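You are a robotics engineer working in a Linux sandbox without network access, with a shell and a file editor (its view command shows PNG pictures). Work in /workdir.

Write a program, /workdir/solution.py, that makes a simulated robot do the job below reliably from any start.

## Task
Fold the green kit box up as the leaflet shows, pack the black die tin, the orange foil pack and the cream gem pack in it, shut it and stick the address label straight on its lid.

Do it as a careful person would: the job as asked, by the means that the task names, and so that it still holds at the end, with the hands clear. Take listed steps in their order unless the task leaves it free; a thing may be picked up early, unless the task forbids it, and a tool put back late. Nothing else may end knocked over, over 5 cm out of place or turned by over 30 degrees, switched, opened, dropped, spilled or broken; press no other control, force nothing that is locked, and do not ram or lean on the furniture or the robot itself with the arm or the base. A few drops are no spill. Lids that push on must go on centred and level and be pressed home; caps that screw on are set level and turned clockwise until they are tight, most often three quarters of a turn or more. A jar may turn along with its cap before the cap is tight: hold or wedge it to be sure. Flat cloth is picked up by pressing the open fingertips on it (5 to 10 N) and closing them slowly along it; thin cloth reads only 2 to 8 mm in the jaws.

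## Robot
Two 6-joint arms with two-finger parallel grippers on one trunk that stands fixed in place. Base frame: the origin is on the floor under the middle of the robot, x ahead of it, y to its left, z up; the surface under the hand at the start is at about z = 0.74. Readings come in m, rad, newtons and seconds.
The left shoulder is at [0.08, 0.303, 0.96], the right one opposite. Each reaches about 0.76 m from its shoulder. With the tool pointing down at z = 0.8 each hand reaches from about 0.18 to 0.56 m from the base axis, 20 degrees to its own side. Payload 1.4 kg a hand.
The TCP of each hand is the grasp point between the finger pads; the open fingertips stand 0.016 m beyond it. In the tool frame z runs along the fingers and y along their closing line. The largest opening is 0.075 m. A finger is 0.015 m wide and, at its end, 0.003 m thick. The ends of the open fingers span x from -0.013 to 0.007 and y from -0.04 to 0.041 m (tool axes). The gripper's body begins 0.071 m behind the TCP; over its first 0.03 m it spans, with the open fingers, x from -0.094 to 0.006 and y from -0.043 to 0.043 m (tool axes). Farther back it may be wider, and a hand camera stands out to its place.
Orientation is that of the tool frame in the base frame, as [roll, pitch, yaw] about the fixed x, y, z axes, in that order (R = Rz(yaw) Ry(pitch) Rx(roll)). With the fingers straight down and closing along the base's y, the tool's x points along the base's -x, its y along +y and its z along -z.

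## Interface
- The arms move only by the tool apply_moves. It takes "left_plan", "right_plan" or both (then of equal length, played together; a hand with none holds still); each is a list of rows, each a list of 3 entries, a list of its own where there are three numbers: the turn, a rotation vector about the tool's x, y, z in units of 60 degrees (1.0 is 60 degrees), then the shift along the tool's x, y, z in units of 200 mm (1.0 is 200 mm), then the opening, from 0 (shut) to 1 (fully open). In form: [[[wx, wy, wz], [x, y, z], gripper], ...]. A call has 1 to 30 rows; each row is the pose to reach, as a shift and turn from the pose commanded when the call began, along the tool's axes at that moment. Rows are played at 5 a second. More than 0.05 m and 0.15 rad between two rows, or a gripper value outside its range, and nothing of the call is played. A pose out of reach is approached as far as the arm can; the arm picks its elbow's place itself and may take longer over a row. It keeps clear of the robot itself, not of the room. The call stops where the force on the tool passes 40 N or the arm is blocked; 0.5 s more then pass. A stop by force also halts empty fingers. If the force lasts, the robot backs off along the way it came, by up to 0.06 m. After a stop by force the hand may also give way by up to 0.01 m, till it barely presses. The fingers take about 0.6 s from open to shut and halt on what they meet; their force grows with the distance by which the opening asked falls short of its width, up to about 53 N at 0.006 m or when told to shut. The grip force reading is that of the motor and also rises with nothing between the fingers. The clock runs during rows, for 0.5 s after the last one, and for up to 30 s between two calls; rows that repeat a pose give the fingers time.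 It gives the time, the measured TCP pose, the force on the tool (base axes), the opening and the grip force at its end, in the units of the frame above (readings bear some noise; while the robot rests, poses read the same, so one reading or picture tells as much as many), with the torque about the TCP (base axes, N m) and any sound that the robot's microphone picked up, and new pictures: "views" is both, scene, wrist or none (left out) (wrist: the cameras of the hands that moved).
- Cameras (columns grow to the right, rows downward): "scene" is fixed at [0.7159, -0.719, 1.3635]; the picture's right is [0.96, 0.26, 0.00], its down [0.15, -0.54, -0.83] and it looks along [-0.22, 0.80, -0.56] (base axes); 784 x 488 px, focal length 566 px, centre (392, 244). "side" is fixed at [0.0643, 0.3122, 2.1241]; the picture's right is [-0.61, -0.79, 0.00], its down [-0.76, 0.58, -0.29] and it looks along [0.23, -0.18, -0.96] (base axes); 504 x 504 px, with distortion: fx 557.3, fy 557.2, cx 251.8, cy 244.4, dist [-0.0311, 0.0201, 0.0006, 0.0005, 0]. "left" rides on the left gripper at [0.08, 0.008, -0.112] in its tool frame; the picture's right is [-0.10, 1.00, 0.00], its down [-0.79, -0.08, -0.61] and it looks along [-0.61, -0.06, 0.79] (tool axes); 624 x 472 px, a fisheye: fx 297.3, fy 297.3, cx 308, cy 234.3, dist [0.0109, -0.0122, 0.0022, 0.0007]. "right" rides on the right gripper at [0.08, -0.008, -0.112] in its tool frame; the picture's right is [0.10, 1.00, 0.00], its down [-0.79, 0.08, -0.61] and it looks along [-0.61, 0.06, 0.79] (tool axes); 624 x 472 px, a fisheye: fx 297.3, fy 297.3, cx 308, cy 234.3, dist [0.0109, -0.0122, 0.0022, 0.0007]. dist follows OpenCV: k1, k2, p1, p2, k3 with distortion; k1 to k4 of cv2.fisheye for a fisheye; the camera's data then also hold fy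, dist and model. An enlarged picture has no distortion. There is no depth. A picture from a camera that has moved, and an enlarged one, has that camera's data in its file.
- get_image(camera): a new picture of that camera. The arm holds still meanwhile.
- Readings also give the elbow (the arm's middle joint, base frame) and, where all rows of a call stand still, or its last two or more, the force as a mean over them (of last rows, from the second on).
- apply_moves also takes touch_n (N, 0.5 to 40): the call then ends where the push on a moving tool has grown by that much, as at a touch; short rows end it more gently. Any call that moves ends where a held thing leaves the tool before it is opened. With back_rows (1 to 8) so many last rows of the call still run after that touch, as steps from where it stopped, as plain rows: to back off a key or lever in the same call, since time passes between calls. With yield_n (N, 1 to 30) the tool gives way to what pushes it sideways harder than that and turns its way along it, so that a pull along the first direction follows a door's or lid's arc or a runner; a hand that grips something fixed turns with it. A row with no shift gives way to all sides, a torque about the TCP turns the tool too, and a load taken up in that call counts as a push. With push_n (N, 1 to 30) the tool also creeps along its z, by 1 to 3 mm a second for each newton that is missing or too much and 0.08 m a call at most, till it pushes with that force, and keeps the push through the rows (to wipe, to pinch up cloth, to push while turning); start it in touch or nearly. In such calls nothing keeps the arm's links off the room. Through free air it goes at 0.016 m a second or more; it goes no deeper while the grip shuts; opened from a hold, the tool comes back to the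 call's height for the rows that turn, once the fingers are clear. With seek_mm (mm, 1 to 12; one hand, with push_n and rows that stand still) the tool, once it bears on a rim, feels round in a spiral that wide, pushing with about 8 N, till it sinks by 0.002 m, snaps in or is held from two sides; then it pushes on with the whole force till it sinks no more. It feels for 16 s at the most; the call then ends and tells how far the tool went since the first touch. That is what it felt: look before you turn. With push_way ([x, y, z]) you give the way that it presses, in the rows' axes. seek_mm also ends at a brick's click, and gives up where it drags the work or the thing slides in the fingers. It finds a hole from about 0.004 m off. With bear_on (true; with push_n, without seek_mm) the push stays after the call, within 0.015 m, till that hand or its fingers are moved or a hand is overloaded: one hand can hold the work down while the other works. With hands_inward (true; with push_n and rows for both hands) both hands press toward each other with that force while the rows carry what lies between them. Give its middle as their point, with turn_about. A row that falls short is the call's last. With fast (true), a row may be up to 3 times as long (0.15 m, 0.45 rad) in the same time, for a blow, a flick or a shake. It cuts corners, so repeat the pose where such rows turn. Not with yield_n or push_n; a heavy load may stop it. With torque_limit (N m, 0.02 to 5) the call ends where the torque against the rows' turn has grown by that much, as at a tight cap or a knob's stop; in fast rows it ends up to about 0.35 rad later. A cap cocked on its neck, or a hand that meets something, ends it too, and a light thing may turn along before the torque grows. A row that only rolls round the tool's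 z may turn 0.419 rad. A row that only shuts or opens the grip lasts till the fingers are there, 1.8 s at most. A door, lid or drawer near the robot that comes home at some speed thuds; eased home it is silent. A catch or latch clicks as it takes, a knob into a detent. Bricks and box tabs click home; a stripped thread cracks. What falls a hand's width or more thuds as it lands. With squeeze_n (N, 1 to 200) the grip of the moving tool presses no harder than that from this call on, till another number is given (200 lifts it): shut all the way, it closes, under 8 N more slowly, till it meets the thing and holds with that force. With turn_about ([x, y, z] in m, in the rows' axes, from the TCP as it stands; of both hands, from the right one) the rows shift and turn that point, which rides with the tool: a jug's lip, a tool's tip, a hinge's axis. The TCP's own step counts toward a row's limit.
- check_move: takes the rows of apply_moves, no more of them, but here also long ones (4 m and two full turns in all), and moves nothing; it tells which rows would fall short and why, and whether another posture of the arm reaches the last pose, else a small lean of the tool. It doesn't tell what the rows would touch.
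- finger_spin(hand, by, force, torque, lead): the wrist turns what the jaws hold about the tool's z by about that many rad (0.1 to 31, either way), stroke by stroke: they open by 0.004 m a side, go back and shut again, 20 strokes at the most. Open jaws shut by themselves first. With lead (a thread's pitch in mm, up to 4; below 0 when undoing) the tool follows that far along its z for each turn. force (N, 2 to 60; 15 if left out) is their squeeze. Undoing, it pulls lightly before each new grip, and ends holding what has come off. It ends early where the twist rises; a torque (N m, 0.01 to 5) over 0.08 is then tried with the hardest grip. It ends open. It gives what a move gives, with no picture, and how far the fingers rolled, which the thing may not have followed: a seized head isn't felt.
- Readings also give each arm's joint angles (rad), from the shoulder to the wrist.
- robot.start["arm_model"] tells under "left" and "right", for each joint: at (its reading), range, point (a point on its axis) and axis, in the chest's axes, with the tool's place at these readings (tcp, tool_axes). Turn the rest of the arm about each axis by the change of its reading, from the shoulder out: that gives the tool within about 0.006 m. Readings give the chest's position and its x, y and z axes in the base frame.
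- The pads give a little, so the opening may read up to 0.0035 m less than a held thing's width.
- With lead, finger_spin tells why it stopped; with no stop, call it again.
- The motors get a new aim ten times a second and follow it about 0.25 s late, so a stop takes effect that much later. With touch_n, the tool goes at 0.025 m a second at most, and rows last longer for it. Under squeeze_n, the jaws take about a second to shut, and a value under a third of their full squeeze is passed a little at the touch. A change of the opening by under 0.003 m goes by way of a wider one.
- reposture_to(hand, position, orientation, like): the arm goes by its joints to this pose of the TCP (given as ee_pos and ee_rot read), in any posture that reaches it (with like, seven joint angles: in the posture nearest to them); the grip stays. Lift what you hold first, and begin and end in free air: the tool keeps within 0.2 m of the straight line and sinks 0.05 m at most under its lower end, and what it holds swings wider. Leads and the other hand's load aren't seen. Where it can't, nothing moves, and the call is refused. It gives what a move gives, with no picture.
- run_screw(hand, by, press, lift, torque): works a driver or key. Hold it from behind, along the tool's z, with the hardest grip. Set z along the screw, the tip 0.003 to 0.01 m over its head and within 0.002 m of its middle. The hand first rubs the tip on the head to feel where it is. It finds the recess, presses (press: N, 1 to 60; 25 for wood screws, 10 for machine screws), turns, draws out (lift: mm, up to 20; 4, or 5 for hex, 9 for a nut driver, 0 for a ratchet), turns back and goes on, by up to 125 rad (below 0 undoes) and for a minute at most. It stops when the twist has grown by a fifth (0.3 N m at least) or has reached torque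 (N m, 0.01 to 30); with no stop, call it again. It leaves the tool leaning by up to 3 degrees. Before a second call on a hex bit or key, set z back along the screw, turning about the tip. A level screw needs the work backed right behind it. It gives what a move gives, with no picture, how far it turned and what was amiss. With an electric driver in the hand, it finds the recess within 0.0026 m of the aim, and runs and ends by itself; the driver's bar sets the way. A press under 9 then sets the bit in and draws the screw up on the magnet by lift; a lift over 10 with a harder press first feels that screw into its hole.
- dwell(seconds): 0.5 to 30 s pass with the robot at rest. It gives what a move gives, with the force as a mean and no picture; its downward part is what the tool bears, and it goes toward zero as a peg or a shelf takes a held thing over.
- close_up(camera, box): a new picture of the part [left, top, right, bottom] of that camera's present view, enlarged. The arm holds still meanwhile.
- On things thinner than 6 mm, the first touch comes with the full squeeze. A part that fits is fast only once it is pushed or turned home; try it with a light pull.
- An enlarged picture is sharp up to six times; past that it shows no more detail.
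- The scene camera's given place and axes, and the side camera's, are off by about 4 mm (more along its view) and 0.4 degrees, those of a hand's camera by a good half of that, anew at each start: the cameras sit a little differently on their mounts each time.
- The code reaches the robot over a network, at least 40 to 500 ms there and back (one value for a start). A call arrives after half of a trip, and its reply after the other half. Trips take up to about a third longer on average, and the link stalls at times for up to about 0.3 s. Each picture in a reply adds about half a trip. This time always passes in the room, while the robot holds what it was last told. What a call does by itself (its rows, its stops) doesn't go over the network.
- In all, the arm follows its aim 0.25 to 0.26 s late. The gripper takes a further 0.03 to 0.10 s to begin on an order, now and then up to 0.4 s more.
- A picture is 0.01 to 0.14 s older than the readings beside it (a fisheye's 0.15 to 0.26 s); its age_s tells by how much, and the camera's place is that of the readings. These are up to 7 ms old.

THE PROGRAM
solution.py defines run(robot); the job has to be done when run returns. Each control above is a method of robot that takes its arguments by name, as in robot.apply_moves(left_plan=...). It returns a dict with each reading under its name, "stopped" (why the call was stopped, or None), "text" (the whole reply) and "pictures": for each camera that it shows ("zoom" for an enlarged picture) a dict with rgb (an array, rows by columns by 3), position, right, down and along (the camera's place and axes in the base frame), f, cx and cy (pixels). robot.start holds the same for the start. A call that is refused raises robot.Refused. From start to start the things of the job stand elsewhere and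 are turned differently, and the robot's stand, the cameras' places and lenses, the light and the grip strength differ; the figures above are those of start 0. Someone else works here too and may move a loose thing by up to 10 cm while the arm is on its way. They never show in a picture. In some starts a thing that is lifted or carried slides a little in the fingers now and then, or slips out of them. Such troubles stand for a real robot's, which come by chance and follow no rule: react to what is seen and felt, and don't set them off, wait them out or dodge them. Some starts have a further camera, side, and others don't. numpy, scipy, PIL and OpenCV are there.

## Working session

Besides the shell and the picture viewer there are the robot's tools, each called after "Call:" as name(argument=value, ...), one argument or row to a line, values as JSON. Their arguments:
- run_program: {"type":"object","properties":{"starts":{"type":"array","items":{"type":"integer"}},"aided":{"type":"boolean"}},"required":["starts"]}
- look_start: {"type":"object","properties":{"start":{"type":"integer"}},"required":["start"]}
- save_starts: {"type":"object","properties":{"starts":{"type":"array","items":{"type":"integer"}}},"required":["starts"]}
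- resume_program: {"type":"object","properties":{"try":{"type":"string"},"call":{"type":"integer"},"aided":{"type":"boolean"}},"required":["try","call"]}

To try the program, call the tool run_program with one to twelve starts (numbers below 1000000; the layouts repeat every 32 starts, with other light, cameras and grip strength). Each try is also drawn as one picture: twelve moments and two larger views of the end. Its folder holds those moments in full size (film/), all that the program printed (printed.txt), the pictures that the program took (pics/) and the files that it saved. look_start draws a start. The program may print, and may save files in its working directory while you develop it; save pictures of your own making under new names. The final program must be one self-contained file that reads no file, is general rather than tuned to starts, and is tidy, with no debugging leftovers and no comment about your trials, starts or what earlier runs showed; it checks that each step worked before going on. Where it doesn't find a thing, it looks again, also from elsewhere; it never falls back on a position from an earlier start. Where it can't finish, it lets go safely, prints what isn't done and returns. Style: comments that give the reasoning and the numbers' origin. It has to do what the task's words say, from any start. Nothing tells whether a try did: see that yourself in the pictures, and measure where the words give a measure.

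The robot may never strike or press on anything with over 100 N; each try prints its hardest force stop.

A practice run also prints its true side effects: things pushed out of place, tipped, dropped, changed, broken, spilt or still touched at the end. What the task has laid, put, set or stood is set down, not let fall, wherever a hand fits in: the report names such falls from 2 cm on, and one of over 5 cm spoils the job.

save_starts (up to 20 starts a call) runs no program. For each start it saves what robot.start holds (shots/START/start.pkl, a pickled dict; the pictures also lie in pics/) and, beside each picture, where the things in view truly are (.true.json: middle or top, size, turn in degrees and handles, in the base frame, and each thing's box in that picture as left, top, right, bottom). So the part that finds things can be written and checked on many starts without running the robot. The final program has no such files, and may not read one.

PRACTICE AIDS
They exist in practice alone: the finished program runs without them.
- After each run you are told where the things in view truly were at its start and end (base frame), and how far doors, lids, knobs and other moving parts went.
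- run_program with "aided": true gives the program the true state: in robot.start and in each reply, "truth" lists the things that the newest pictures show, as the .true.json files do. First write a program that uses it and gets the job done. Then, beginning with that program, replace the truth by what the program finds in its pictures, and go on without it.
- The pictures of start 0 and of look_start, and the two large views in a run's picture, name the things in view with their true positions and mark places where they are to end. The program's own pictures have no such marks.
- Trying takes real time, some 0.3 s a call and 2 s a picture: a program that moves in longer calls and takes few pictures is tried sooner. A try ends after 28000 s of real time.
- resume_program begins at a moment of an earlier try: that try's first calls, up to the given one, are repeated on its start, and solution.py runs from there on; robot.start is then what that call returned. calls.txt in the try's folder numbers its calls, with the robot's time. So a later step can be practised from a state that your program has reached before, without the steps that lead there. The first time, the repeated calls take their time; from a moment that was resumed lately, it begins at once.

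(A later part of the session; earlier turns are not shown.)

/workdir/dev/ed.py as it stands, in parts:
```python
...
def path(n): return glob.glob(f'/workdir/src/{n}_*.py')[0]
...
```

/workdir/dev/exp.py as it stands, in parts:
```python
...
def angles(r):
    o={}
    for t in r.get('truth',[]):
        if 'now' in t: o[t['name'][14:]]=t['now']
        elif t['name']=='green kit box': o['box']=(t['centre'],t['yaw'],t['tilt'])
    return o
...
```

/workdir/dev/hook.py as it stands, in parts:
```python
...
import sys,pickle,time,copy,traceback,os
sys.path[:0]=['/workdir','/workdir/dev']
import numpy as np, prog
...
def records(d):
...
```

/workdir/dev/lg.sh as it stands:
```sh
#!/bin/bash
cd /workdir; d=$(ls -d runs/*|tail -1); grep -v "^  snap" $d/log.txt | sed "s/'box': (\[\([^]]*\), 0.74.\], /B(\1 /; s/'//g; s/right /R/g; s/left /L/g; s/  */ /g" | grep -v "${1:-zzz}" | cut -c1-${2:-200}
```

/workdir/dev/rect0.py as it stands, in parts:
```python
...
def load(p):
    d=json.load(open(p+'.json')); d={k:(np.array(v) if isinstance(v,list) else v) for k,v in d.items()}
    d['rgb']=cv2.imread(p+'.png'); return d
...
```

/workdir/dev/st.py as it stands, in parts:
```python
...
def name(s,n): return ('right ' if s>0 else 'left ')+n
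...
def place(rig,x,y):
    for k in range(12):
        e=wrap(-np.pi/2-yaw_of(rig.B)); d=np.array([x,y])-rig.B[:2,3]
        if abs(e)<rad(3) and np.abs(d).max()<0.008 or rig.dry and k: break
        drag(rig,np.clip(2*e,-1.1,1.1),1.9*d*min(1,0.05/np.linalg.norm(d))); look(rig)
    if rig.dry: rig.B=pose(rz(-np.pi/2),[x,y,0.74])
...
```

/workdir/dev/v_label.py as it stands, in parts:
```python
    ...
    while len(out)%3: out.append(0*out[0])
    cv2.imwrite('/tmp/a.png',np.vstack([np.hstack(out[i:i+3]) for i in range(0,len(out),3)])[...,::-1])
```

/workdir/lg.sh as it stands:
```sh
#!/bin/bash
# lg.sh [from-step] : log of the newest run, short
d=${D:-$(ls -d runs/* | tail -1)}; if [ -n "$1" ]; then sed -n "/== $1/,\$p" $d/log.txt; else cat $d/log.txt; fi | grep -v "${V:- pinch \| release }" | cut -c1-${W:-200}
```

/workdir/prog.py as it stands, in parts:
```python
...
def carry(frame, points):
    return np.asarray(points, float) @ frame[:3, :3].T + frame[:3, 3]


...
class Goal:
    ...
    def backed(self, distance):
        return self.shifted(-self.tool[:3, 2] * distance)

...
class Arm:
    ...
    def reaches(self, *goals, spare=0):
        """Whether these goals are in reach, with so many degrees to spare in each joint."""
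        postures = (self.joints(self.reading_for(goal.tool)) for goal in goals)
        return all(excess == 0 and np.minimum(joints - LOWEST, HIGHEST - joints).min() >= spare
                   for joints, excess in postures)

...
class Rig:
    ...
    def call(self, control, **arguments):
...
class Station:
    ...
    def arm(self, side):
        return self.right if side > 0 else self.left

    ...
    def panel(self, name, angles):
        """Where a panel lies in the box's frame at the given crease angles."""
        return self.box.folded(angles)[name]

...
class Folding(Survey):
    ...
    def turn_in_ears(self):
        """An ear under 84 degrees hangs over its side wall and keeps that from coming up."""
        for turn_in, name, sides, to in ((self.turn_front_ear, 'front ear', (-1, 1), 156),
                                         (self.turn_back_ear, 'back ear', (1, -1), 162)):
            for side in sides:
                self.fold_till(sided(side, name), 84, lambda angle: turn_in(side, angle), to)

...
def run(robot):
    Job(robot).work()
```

```bash
cd /workdir; for s in 5 8 9 1; do echo "### $s"; D=runs/097_start$s V="zzz" W=170 ./lg.sh turn_in_ears | head -19; done
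```

```text
### 5
== turn_in_ears call 187 t 389
  . 188 hold_down L (-30,-20,16) e(0.1,0.3,0.7) r1 F(1,-0,2) w0.0
  . 189 hold_down L (-30,-20,2) e(-3.4,-3.4,-1.4) r1 F(-1,1,25) w0.0
  . 190 pinch R (96,94,30) e(0.6,-0.4,1.4) r1 F(-2,3,-0) w37.7
  . 191 pinch R (96,94,30) e(-2.7,-0.3,0.5) r1 F(-2,5,2) w2.1
  . 192 turn R (95,65,44) e(2.6,3.4,-2.3) r3 F(-1,8,-2) w2.3
 look 197 0.41 401 (386,17,-96) err (1.0,-4.1,15) front 86/89 back 26/22 lid -3/-0 Rbackear 85/89 Lbackear 65/?
  . 198 pinch L (-102,77,44) e(0.5,0.6,1.9) r0 F(-1,-4,2) w38.0
  . 199 pinch L (-102,77,44) e(2.4,-0.3,0.3) r1 F(-2,-8,0) w2.1
  . 200 release R (95,30,87) e(-0.7,0.5,-1.1) r0 F(-2,3,-2) w22.1
  . 201 raise_back_wall R (220,-30,110) e(1.7,1.8,-1.9) r1 F(-1,3,0) w0.0
  . 202 turn L (-95,31,35) e(0.3,16,13) r5 F(-3,0,18) w2.1
 look 206 0.78 873 (357,20,-96) err (1.1,-1.3,-1.4) back 45/45
  . 207 release L (-95,18,78) e(-2.3,1,-2.5) r0 F(2,3,-2) w22.1
 look 212 0.42 595 (374,23,-96) err (1.4,-6.2,13) front 90/106 back -2/0 Rfrontear 90/87
  . 213 pinch L (-94,95,33) e(0.1,-1.4,2.8) r16 F(0,2,1) w38.2
  . 214 pinch L (-94,95,33) e(-0.1,-3.6,0.5) r16 F(1,0,0) w2.1
  . 215 turn L (-95,31,35) e(1.9,16,16) r5 F(-3,1,18) w2.1
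 look 219 0.76 912 (340,25,-95) err (0.6,-2.1,-1.5) back 37/37
### 8
== turn_in_ears call 183 t 366
  . 184 hold_down L (-30,-20,16) e(-1.9,2.1,1) r0 F(-0,1,0) w0.0
  . 185 hold_down L (-30,-20,2) e(-5.1,-2.6,-2) r1 F(-1,2,25) w0.0
  . 186 pinch R (96,94,29) e(0.3,-1.6,0.7) r0 F(-1,6,-1) w38.3
  . 187 pinch R (96,94,29) e(-1.7,-0.5,1.6) r1 F(0,-4,1) w2.1
  . 188 turn R (95,65,44) e(-1.5,-1.7,0.1) r1 F(0,1,7) w2.0
 look 193 0.81 933 (396,-85,-91) err (0.7,-3.0,2.9) back 44/44 Lbackear 82/?
  . 194 pinch L (-97,63,47) e(0.5,-1.8,3.5) r0 F(0,-0,2) w38.5
  . 195 pinch L (-97,63,47) e(0.3,-1.7,2.1) r0 F(2,3,2) w2.1
  . 196 release R (95,26,90) e(0.3,0.9,-0.2) r0 F(-1,3,-2) w22.0
  . 197 raise_back_wall R (220,-30,110) e(1.3,0.2,-0.2) r0 F(-0,-2,0) w0.0
  . 198 turn L (-95,31,35) e(-1.4,0.3,1.4) r1 F(-0,-2,12) w2.0
 look 202 0.81 796 (395,-84,-91) err (0.9,-4.0,2.3) back 83/83
  . 203 turn L (-95,28,32) e(0.7,2.9,3.7) r1 F(-0,-1,13) w2.0
 look 207 0.80 789 (395,-85,-91) err (0.9,-3.6,2.0) back 84/84
  . 208 turn L (-95,26,30) e(0.3,5.1,5.6) r2 F(-1,-4,15) w2.0
 look 212 0.80 790 (395,-84,-91) err (0.8,-3.7,2.1) back 84/84
  . 213 release L (-95,-17,72) e(1.7,0.4,-0.6) r0 F(3,3,-2) w22.0
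 look 218 0.78 992 (393,-85,-91) err (0.8,-3.2,3.2) back 36/36
### 9
== turn_in_ears call 201 t 331
  . 202 hold_down L (-30,-20,16) e(-0.1,-1.2,0.3) r1 F(-1,0,1) w0.0
  . 203 hold_down L (-30,-20,2) e(-3.6,-2.7,-1.9) r1 F(-1,1,22) w0.0
  . 204 pinch R (96,94,29) e(-1.2,-1.8,2.7) r0 F(-2,2,1) w38.1
  . 205 pinch R (96,94,29) e(-2.1,-1.3,1.5) r1 F(2,-5,0) w2.0
  . 206 turn R (95,65,44) e(-2.6,1.6,-0.6) r1 F(-3,6,1) w2.0
 look 211 0.81 859 (423,45,-92) err (0.9,-4.4,-3.6) back 35/35 Rbackear 84/89 Lbackear 83/?
  . 212 pinch L (-97,70,46) e(1.1,-1.9,2.3) r0 F(-0,1,1) w38.1
  . 213 pinch L (-97,70,46) e(1.7,-1.9,0.2) r0 F(-3,-7,1) w2.0
  . 214 release R (95,24,87) e(-2.9,-0.3,-2.3) r1 F(-2,3,-3) w22.1
  . 215 raise_back_wall R (220,-30,110) e(-0.1,0.3,0.1) r1 F(-0,-2,-1) w0.0
  . 216 turn L (-95,31,35) e(-0.4,0.9,1.5) r1 F(-0,-3,15) w2.0
 look 220 0.75 962 (420,46,-93) err (1.4,-5.7,-5.2) back 81/81
  . 221 turn L (-95,27,31) e(2.4,4.7,4.3) r1 F(-1,-3,16) w2.0
 look 225 0.72 891 (420,46,-93) err (1.4,-5.4,-5.7) back 82/82
  . 226 release L (-95,-15,74) e(2,2.6,-1) r0 F(1,3,-3) w22.1
 look 231 0.36 451 (382,137,-103) err (0.5,-11,-12) front 100/84 back 1/1 Lfrontear 86/79
  . 232 pinch L (-95,94,34) e(1.3,-2.3,0.3) r11 F(1,2,0) w38.4
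  . 233 pinch L (-95,94,34) e(0.5,-2.1,-0.2) r11 F(-0,-8,0) w2.0
### 1
== turn_in_ears call 256 t 419
  . 257 hold_down L (-30,-20,16) e(0.5,-0.1,1.6) r0 F(1,-1,1) w0.0
  . 258 hold_down L (-30,-20,2) e(-3.3,-0.4,-2.2) r1 F(-1,0,22) w0.0
  . 259 pinch R (96,94,30) e(-0.4,0.7,1) r0 F(6,-6,0) w37.8
  . 260 pinch R (96,94,30) e(-3.4,0.9,1.3) r1 F(1,-0,0) w2.2
  . 261 turn R (95,65,44) e(-1.9,3.2,-2.1) r1 F(-4,8,-2) w2.2
 look 266 0.81 856 (392,113,-95) err (1.0,-7.8,1.4) back 31/31 Rbackear 84/90 Lbackear 83/?
  . 267 pinch L (-97,73,46) e(0.5,1.8,2.3) r0 F(-1,2,2) w38.2
  . 268 pinch L (-97,73,46) e(0.7,0.2,1.2) r0 F(-0,-3,1) w2.2
  . 269 release R (95,31,87) e(-0.5,0.5,-0.9) r0 F(-4,3,-2) w22.0
  . 270 raise_back_wall R (220,-30,110) e(-0.9,2.6,1.5) r1 F(-2,4,-1) w0.0
  . 271 turn L (-95,31,35) e(0.3,-0.1,1.7) r0 F(-1,-3,14) w2.2
 look 275 0.69 832 (390,111,-94) err (1.4,-7.1,0.7) back 83/82
  . 276 turn L (-95,28,32) e(0.9,5.4,4) r1 F(-1,1,10) w2.2
 look 280 0.70 874 (390,111,-94) err (1.3,-6.6,0.1) back 84/84
  . 281 turn L (-95,25,29) e(0.7,7,6) r2 F(-1,-1,13) w2.2
 look 285 0.71 915 (389,110,-94) err (1.3,-6.4,-0.3) back 84/84
  . 286 release L (-95,-17,72) e(1.2,2.1,-0.8) r0 F(1,3,-2) w22.0
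 look 291 0.43 570 (332,213,-112) err (1.0,-7.0,-11) front 87/82 back 1/35 Lfrontear 86/73
```

```bash
cd /workdir; for s in 16 2 6 10 13 35; do echo "### $s"; D=runs/097_start$s V="zzz" W=170 ./lg.sh turn_in_ears | grep -m7 "turn \| look"; done
```

```text
### 16
  . 254 turn R (95,65,44) e(1.7,0.2,-5.4) r2 F(0,6,-6) w2.2
 look 259 0.78 729 (396,124,-94) err (-1.3,8.0,0.3) back 29/27 Lbackear 79/?
  . 264 turn L (-95,31,35) e(1.3,1.4,1.9) r0 F(-0,-6,18) w1.9
 look 268 0.84 793 (393,124,-93) err (-2.2,8.6,-2.0) back 80/79
  . 269 turn L (-95,26,30) e(2,6.7,5.7) r2 F(-2,-0,11) w1.9
 look 273 0.85 800 (391,125,-93) err (-1.7,8.0,-2.3) back 81/81
 look 279 0.27 375 (358,227,-106) err (-2.0,-6.9,3.9) front 92/82 back -2/32 lid 3/? Lfrontear 86/78 Lbackear 89/86
### 2
  . 213 turn R (95,65,44) e(-1.2,-0,-1.1) r1 F(-1,5,-1) w2.0
 look 218 0.81 1058 (370,-52,-91) err (0.1,0.6,-8.3) back 45/45 Rbackear 85/90 Lbackear 82/?
  . 223 turn L (-95,31,35) e(-1.6,-3.7,-2.7) r1 F(-1,-3,13) w2.0
 look 227 0.80 1164 (366,-50,-91) err (0.2,-0.0,-8.4) back 87/87
 look 234 0.76 882 (365,-48,-91) err (-0.3,0.4,-9.7) Rfrontear 84/89 Rbackear 84/? Router 86/85 Rwalltop 5/6 Rinner 26/25
 look 259 0.73 1241 (368,-49,-92) err (0.3,1.8,-6.8) front 87/87 back 84/? Rwalltop 85/90 Rinner 94/89
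 look 266 0.75 1066 (367,-49,-92) err (0.1,2.0,-7.7) front 90/89 Rwalltop 86/90 Rinner 94/89
### 6
  . 233 turn R (95,65,44) e(-2,-3.7,-2.7) r1 F(-1,2,2) w2.1
 look 238 0.81 1003 (391,-16,-90) err (0.6,3.0,2.4) back 44/44 Rbackear 85/89 Lbackear 83/?
  . 243 turn L (-95,31,35) e(-2.6,-3.5,-3.4) r1 F(-1,-1,10) w2.1
 look 247 0.82 1163 (388,-14,-90) err (-0.0,1.3,1.4) back 87/88
 look 254 0.75 945 (389,-14,-90) err (0.0,1.0,0.5) Rfrontear 85/89 Router 82/83 Rwalltop 13/8 Rinner 25/29
 look 279 0.71 1180 (392,-15,-90) err (0.4,2.2,3.4) front 88/87 back 84/? Rwalltop 86/90 Rinner 94/89
 look 286 0.77 1099 (393,-16,-89) err (0.5,3.6,2.6) front 90/89 Rwalltop 87/90 Rinner 94/89
### 10
  . 206 turn R (95,65,44) e(-2.7,3,0.4) r1 F(-3,7,-0) w1.9
 look 211 0.86 1050 (389,101,-92) err (1.5,-8.5,-6.2) back 35/36 Rbackear 85/90 Lbackear 82/?
  . 216 turn L (-95,31,35) e(-0.4,-6.6,-3.2) r2 F(-1,-5,15) w1.9
 look 220 0.77 958 (380,103,-93) err (1.1,-8.2,-6.5) back 86/86 Rbackear 89/?
 look 227 0.68 757 (380,104,-93) err (1.8,-9.3,-6.6) Rfrontear 84/88 Router 81/82 Rwalltop 12/8 Rinner 27/29
 look 252 0.68 1108 (382,105,-93) err (1.8,-8.3,-4.6) front 84/84 back 84/? Lbackear 88/?
 look 259 0.71 959 (383,104,-93) err (1.1,-6.7,-5.1) front 88/89
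### 13
  . 209 turn R (95,65,44) e(-2.9,1.3,-0.5) r1 F(-2,5,-0) w2.2
 look 214 0.81 942 (372,100,-91) err (0.9,-0.1,-12) back 37/37 Rbackear 86/90 Lbackear 83/?
  . 219 turn L (-95,31,35) e(-0.9,-5,-3.1) r1 F(-1,-3,12) w2.2
 look 223 0.79 1052 (365,102,-92) err (0.3,1.4,-12) back 87/87
 look 230 0.73 839 (365,103,-92) err (0.9,0.9,-12) Rfrontear 84/88 Router 84/84 Rwalltop 6/8 Rinner 29/27
 look 261 0.75 1162 (368,103,-91) err (0.5,1.4,-10) front 86/85 back 84/? Rwalltop 85/91 Rinner 93/89
 look 268 0.76 1138 (368,104,-91) err (0.6,2.5,-11) front 90/89 Rwalltop 89/91 Rinner 94/89
### 35
  . 199 turn R (95,65,44) e(-2,0.3,-1.4) r1 F(-3,7,-4) w2.1
 look 204 0.84 1003 (374,-21,-93) err (0.9,-3.1,-14) back 44/44 Lbackear 82/?
  . 209 turn L (-95,31,35) e(-1.1,-4.7,-1.9) r1 F(1,-4,13) w2.1
 look 213 0.84 924 (369,-19,-94) err (0.8,-3.9,-16) back 87/88
 look 220 0.73 807 (369,-18,-94) err (0.7,-3.5,-16) Rfrontear 85/89 Router 82/82 Rwalltop 12/8 Rinner 26/29
 look 245 0.75 1126 (371,-18,-95) err (1.3,-2.2,-15) front 87/87 back 84/? Rwalltop 85/90 Rinner 94/89
 look 252 0.80 941 (370,-20,-95) err (1.2,-0.9,-16) front 90/89 Rwalltop 87/90 Rinner 93/89
```

```bash
cd /workdir; ls runs/097_start8/pics | wc -l; cat > dev/pic.py <<'E'
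"""pic.py run:call[:cams] ... -> /tmp/a.png, the views of the look that ended at that call"""
import sys; sys.path[:0]=['/workdir','/workdir/dev']
from hook import *
ims=[]
for a in sys.argv[1:]:
    run,n,*c=a.split(':'); ns=[int(x) for x in n.split(',')]
    for r in records('/workdir/runs/'+run):
        if r['n'] in ns:
            for v in r['views']:
                k=v.arm.name[0] if v.arm else 's'
                if not c or k in c[0]:
                    im=cv2.resize(v.lens['rgb'][...,::-1],(624,472)); cv2.putText(im,f"{run[-7:]} {r['n']} {k}",(5,20),0,.6,(0,255,255),2); ims.append(im)
            if r['n']==max(ns): break
cols=2 if len(ims)<5 else 3
while len(ims)%cols: ims.append(ims[0]*0)
im=np.vstack([np.hstack(ims[i:i+cols]) for i in range(0,len(ims),cols)])
cv2.imwrite('/tmp/a.png',im if cols==2 else cv2.resize(im,None,fx=.8,fy=.8,interpolation=cv2.INTER_AREA))
E
python dev/pic.py 097_start8:212:rs 097_start2:227:rs; for s in 8 9 1 16 2 6 10 13 35; do echo $s $(grep ' look' runs/097_start$s/log.txt | grep -o 'Lfrontear [0-9-]*/[0-9?-]*\|front [0-9]*/[0-9?]*' | head -7| tail -5); done
```

```text
198
8 front 91/91 Lfrontear -28/-28 Lfrontear 84/84 front 92/84 Lfrontear 86/77
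9 front 90/91 Lfrontear -28/-29 Lfrontear 86/86 front 100/84 Lfrontear 86/79
1 front 13/13 front 86/87 Lfrontear -14/-15 Lfrontear 85/84 front 87/82
16 front 88/89 Lfrontear -22/-23 Lfrontear 84/84 front 92/82 Lfrontear 86/78
2 Lfrontear -0/0 front 12/12 front 89/89 Lfrontear -25/-25 Lfrontear 85/85
6 front 90/90 Lfrontear -27/-27 Lfrontear 85/84 front 88/87 front 90/89
10 front 85/85 Lfrontear -9/-9 Lfrontear 88/87 front 84/84 front 88/89
13 front 86/87 Lfrontear -14/-14 Lfrontear 85/85 front 86/85 front 90/89
35 front 90/90 Lfrontear -26/-26 Lfrontear 84/83 Lfrontear 88/88 front 87/87
```

View /tmp/a.png

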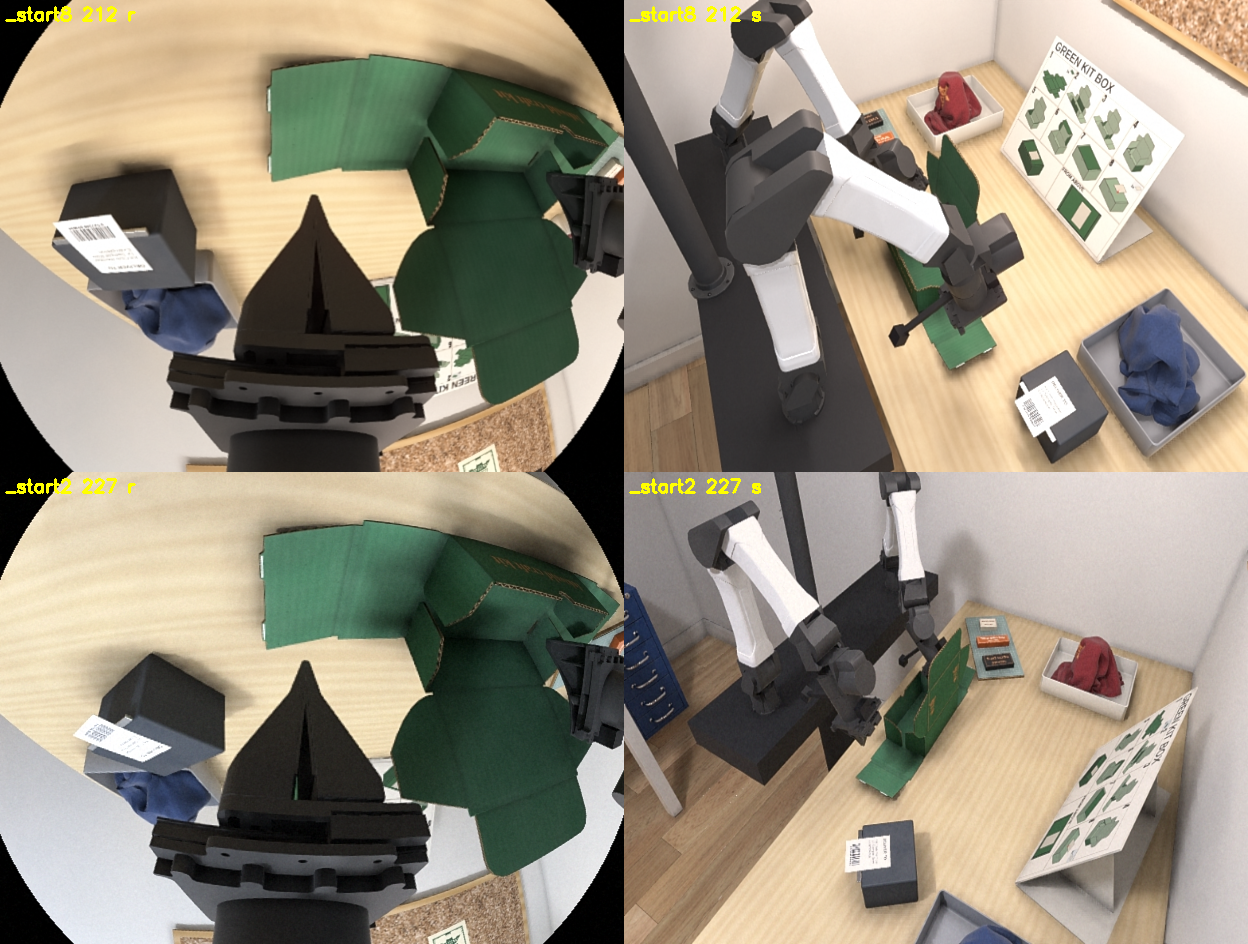

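```bash
cd /workdir; cat > /tmp/t.py <<'E'
import sys; sys.path[:0]=['/workdir','/workdir/dev']
from hook import *
for s,a in ((1,31),(5,26),(8,44),(9,35),(16,29),(2,45),(6,44),(10,35),(13,37),(35,44)):
    self=pickle.load(open(f'runs/097_start{s}/turn_in_ears.pkl','rb'))[0]
    def at(arm,angle,lag,up=30):
        spot=carry(self.panel('back wall',{'back wall':angle}),(arm.side*95,94,1.5+up)); return self.at(spot,(0,lag-angle))
    def best(arm,angle,most): return next((lag for lag in np.arange(most,most-40,-2) if arm.reaches(at(arm,angle,lag),at(arm,angle,lag).backed(35))),None)
    print(s,self.box.place[:2,3],'R0',best(self.right,0,6),'L0',best(self.left,0,6),'L',a,best(self.left,a,43),'R',best(self.right,a,43), 'end56',[arm.reaches(at(arm,88,32)) for arm in self.rig.arms], {k:round(v) for k,v in self.angles.items() if 'ear' in k}.values())
E
python /tmp/t.py; grep -h "grip_force" -r runs/097_start5/*.txt | head -3; ls runs/097_start5
```

```text
1 [399.8 111.4] R0 -14 L0 2 L 31 35 R 21 end56 [True, True] dict_values([86, 85, 85, 88])
5 [391.5  16.6] R0 0 L0 -2 L 26 27 R 27 end56 [True, True] dict_values([88, 87, 85, 90])
8 [396.1 -84.9] R0 4 L0 -12 L 44 37 R 43 end56 [True, True] dict_values([84, 87, 85, 90])
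9 [423.9  44.2] R0 -10 L0 -4 L 35 35 R 27 end56 [True, True] dict_values([86, 85, 86, 87])
16 [405.3 122. ] R0 -16 L0 2 L 29 33 R 17 end56 [True, True] dict_values([86, 89, 84, 86])
2 [370.5 -53.6] R0 6 L0 -2 L 45 43 R 43 end56 [True, True] dict_values([84, 86, 85, 88])
6 [391.7 -15.7] R0 0 L0 -2 L 44 43 R 43 end56 [True, True] dict_values([85, 86, 85, 89])
10 [391.9  99.9] R0 -10 L0 4 L 35 43 R 27 end56 [True, True] dict_values([84, 87, 88, 87])
13 [373.6  99. ] R0 -8 L0 6 L 37 43 R 33 end56 [True, True] dict_values([84, 84, 85, 88])
35 [376.8 -20.4] R0 4 L0 0 L 44 43 R 43 end56 [True, True] dict_values([85, 87, 88, 90])
calls.txt
failed.pkl
film
film.png
log.txt
pics
place_blank.pkl
printed.txt
prise_sides.pkl
raise_front_wall.pkl
rec.pkl
solution.py
survey.pkl
turn_in_ears.pkl
```

```bash
cd /workdir; sed -n 190,193p runs/097_start5/calls.txt | cut -c1-300; python dev/pic.py 097_start5:197:lrs 097_start5:206:r; for s in 1 5 8 9 16 2 6 10 13 35 15; do echo $s $(grep ' pinch ' runs/097_start$s/log.txt | grep -o 'w[0-3]\.[0-9]' | tr '\n' ' '); done
```

```text
190 399.4 s apply_moves
191 400.8 s apply_moves
192 403.3 s apply_moves
193 406.3 s apply_moves
1 w2.5 w2.5 w2.5 w2.2 w2.2 w2.2 w1.8 w2.2
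5 w2.5 w2.5 w2.3 w2.1 w2.1 w2.1 w2.1 w2.1
8 w2.4 w2.4 w2.1 w2.1 w2.0 w2.1 w1.9
9 w2.4 w2.4 w2.4 w2.0 w2.0 w2.0 w0.0
16 w2.2 w2.4 w2.4 w1.9 w2.2 w1.9 w1.9
2 w2.6 w2.3 w2.0 w2.0 w2.6 w2.3 w2.6 w2.6
6 w2.4 w2.4 w2.1 w2.1 w2.4 w2.4 w2.4 w2.4
10 w2.5 w2.5 w2.2 w1.9 w2.5
13 w2.5 w2.5 w2.2 w2.2 w2.5
35 w2.5 w2.5 w2.3 w2.1 w2.1 w2.5
15 w2.3 w2.3 w2.3 w2.3
```

View /tmp/a.png

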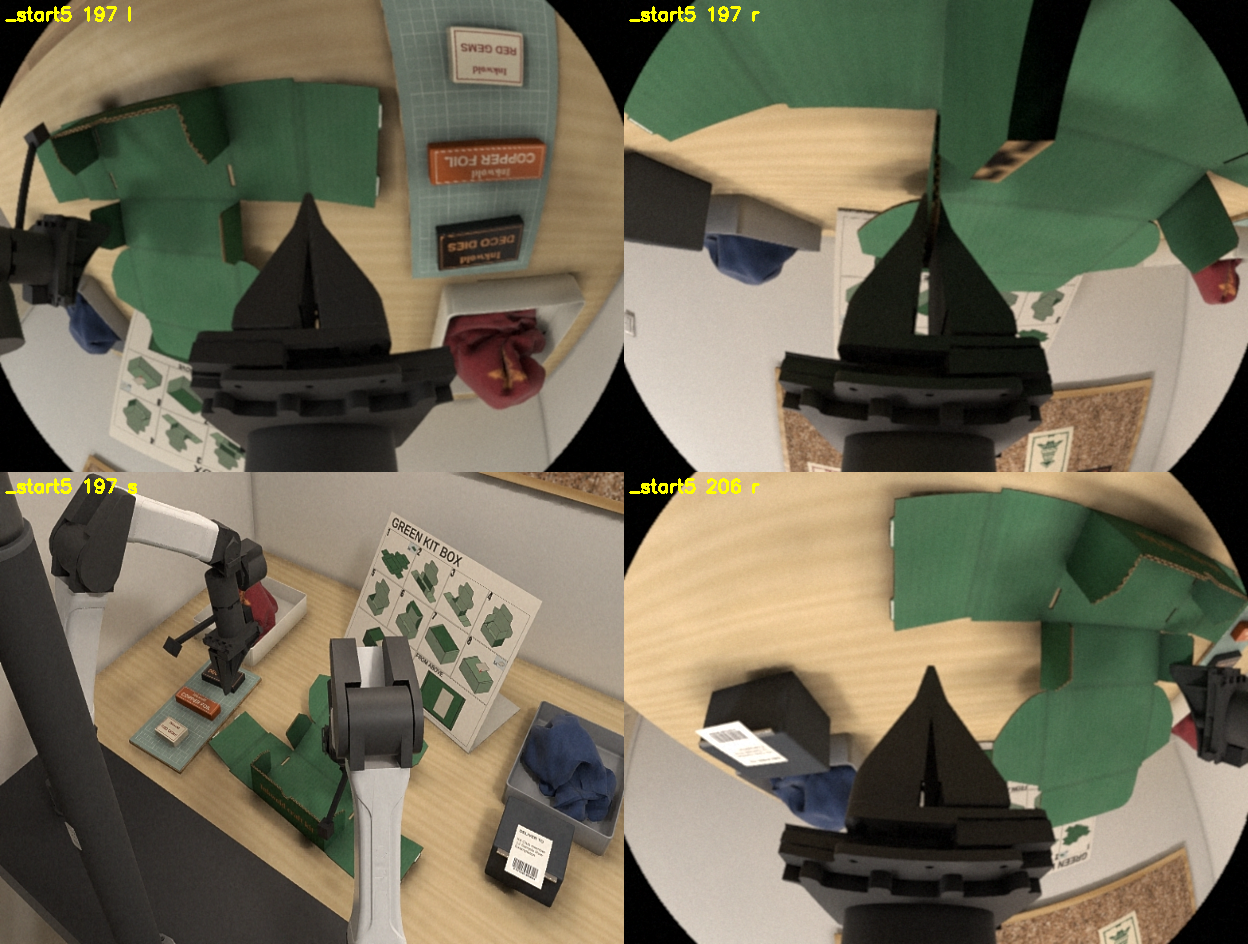

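```bash
cd /workdir; D=runs/097_start15 V=" release \| pinch " W=150 ./lg.sh prise_sides | grep "look\|STOP\|prise L\|hold_down" | head -32; D=runs/097_start7 W=170 ./lg.sh | tail -8; D=runs/097_start2 W=150 ./lg.sh prise_sides | grep -B4 -A3 STOP; for s in 1 2 6 35 5 9 13 15 16 8 10; do echo $s $(grep -A0 ' look' runs/097_start$s/log.txt | awk '{print $2,$5}' | awk -v a="$(grep '== place_b' runs/097_start$s/log.txt | awk '{print $4}')" -v b="$(grep '== turn_in' runs/097_start$s/log.txt | awk '{print $4}')" '$1==a||$1==b{print $2}'); done
```

```text
  . 104 prise L (-40,-59,17) e(1.3,-0.5,1.6) r0 F(-1,-1,1) w74.9
  . 105 prise L (-40,-97,1.5) e(-0.1,-3,-0.4) r1 F(1,-2,21) w74.9
  . 106 prise L (-40,-97,1.5) e(-0.5,-1.2,-0.3) r0 F(0,-4,21) w70.6
  . 107 prise L (-40,-60,3) e(0.3,-0.4,-1.2) r0 F(-0,-1,20) w69.0
  . 108 prise L (-40,-60,73) e(-1.2,-2.6,-1.6) r0 F(1,2,-1) w74.9
 look 113 0.92 667 (408,30,-90) err (0.9,-5.6,-4.9) front 6/6
  . 114 prise L (-40,-59,17) e(0.9,-0.1,2.2) r0 F(1,0,2) w74.9
  . 115 prise L (-40,-97,1.5) e(-0.4,-2.1,-0.3) r0 F(1,-2,21) w74.9
  STOP prise 1235 Blocked('stopped in row 1 (left hand): the force on the tool passed its limit at 40 N (the readings are from after the stop); the co
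  . 116 prise L (-40,-97,1.5) e(-0.4,1,1.8) r1 F(2,-0,6) w69.8
 look 124 0.93 677 (408,29,-90) err (0.9,-5.3,-5.0) front 7/6 back -0/0 lid 0/? flap 0/? Rfrontear -0/0 Rbackear 11/11 Router -1/0 Rwalltop 1/-1 Rinne
  . 125 hold_down R (55,30,16) e(0.2,-0.7,1.5) r0 F(2,-5,2) w0.0
  . 126 hold_down R (55,30,2) e(4.3,-1.1,-3.9) r2 F(2,-2,24) w0.0
 look 138 0.93 699 (451,28,-109) err (1.4,-3.5,-6.4) front 20/19 Rfrontear 2/0 Lfrontear -0/0
  . 139 hold_down R (55,30,16) e(0.9,0,1.7) r0 F(1,-1,2) w0.0
  . 140 hold_down R (55,30,2) e(6.4,-0.1,-4.1) r2 F(2,-0,24) w0.0
 look 152 0.85 795 (455,28,-110) err (0.8,-4.3,-5.1) front 90/91 Rfrontear -30/-30 Lfrontear -29/-30
 look 163 0.83 885 (456,26,-111) err (1.1,-2.5,-6.3) Lfrontear 84/84
 look 174 0.84 877 (457,25,-111) err (1.2,-2.9,-6.2) Lfrontear 88/88
 look 185 0.86 977 (461,26,-110) err (1.7,-4.5,-7.0) front 92/92 Rfrontear 84/83
 look 196 0.85 907 (464,25,-110) err (0.8,-4.7,-6.6) Rfrontear 88/87
  . 197 hold_down L (-42,28,16) e(-0.1,-1.6,2.1) r5 F(0,-0,2) w0.0
  . 198 hold_down L (-42,28,2) e(-0.4,-5.2,-2.6) r4 F(-0,2,23) w0.0
 look 208 0.84 975 (463,25,-110) err (0.8,-3.7,-5.4) Rbackear 85/86
  . 209 hold_down R (42,28,16) e(1.1,0.3,2.1) r1 F(1,0,2) w0.0
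  . 210 hold_down R (42,28,2) e(7.2,-0.3,-4.6) r2 F(2,0,23) w0.0
  STOP fold_over 1269 Blocked('the left arm does not reach [590. 150. 107.]')
 look 216 0.85 988 (464,26,-110) err (0.9,-5.3,-5.6) front 89/89 back 0/0 lid 0/? flap -0/? Rfrontear 88/87 Rbackear 84/85 Router 1/0 Rwalltop 0/-1 Ri
  . 217 hold_down R (42,28,16) e(1.2,0.2,1.9) r0 F(-0,1,1) w0.0
  . 218 hold_down R (42,28,2) e(6.3,0.1,-4.3) r2 F(1,-0,24) w0.0
  STOP fold_over 1269 Blocked('the left arm does not reach [590. 151. 107.]')
 look 224 0.84 969 (463,25,-110) err (0.9,-5.2,-6.2) front 89/89 back -0/0 lid 1/? flap -0/? Rfrontear 88/87 Rbackear 84/85 Router 1/0 Rwalltop 0/-1 R
drag 49 (-94,15)
  ! 52 ["left hand out of reach, approached as far as the arm can: row 19 (row 19: the arm would meet the robot's body; short by 0.013 m and 0.0 rad)"]
 look 56 0.96 484 (371,98,-89) err (0.6,-2.3,1.9) 
drag -1 (7.8,-16)
  ! 57 ['stopped in row 7 (right hand): the force on the tool passed its limit at 40 N (the readings are from after the stop); the commanded pose is now the measured one'
  STOP drag 1199 Blocked('stopped in row 7 (right hand): the force on the tool passed its limit at 40 N (the readings are from after the stop); the commanded pose is n
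FAILED Blocked('stopped in row 7 (right hand): the force on the tool passed its limit at 40 N (the readings are from after the stop); the commanded pose is now the measur
== failed call 57 t 88
 look 127 0.94 751 (373,-54,-90) err (0.4,1.1,-7.3) front 3/4
  . 128 prise L (-40,-59,17) e(0.4,-0.9,0.9) r1 F(-0,1,1) w74.8
  . 129 prise L (-40,-97,1.5) e(-1.1,-3.2,-0.9) r1 F(2,0,22) w74.8
  ! 130 ['stopped in row 1 (left hand): the force on the tool passed its limit at 40 N (the readings are from after the stop); the commanded pose is n
  STOP prise 1235 Blocked('stopped in row 1 (left hand): the force on the tool passed its limit at 40 N (the readings are from after the stop); the co
  . 130 prise L (-40,-97,1.5) e(-0.6,-2.3,1.4) r1 F(4,1,6) w69.0
 look 138 0.92 740 (370,-54,-89) err (-0.3,1.3,-6.9) front 4/5 back 0/0 lid -0/? flap -0/? Rfrontear 1/0 Rbackear 11/11 Router 0/0 Rwalltop 0/-1 Rinne
  . 139 prise L (-40,-59,17) e(0.5,-0.5,1.3) r1 F(-1,-0,2) w74.8
1 (391,116,-90) (400,111,-94)
2 (375,-59,-90) (370,-54,-91)
6 (389,-9.3,-88) (392,-16,-90)
35 (377,-20,-90) (377,-20,-93)
5 (384,19,-90) (391,17,-95)
9 (415,50,-90) (424,44,-92)
13 (375,101,-90) (374,99,-91)
15 (408,30,-90)
16 (400,122,-91) (405,122,-94)
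8 (396,-82,-89) (396,-85,-91)
10 (386,100,-89) (392,100,-92)
```

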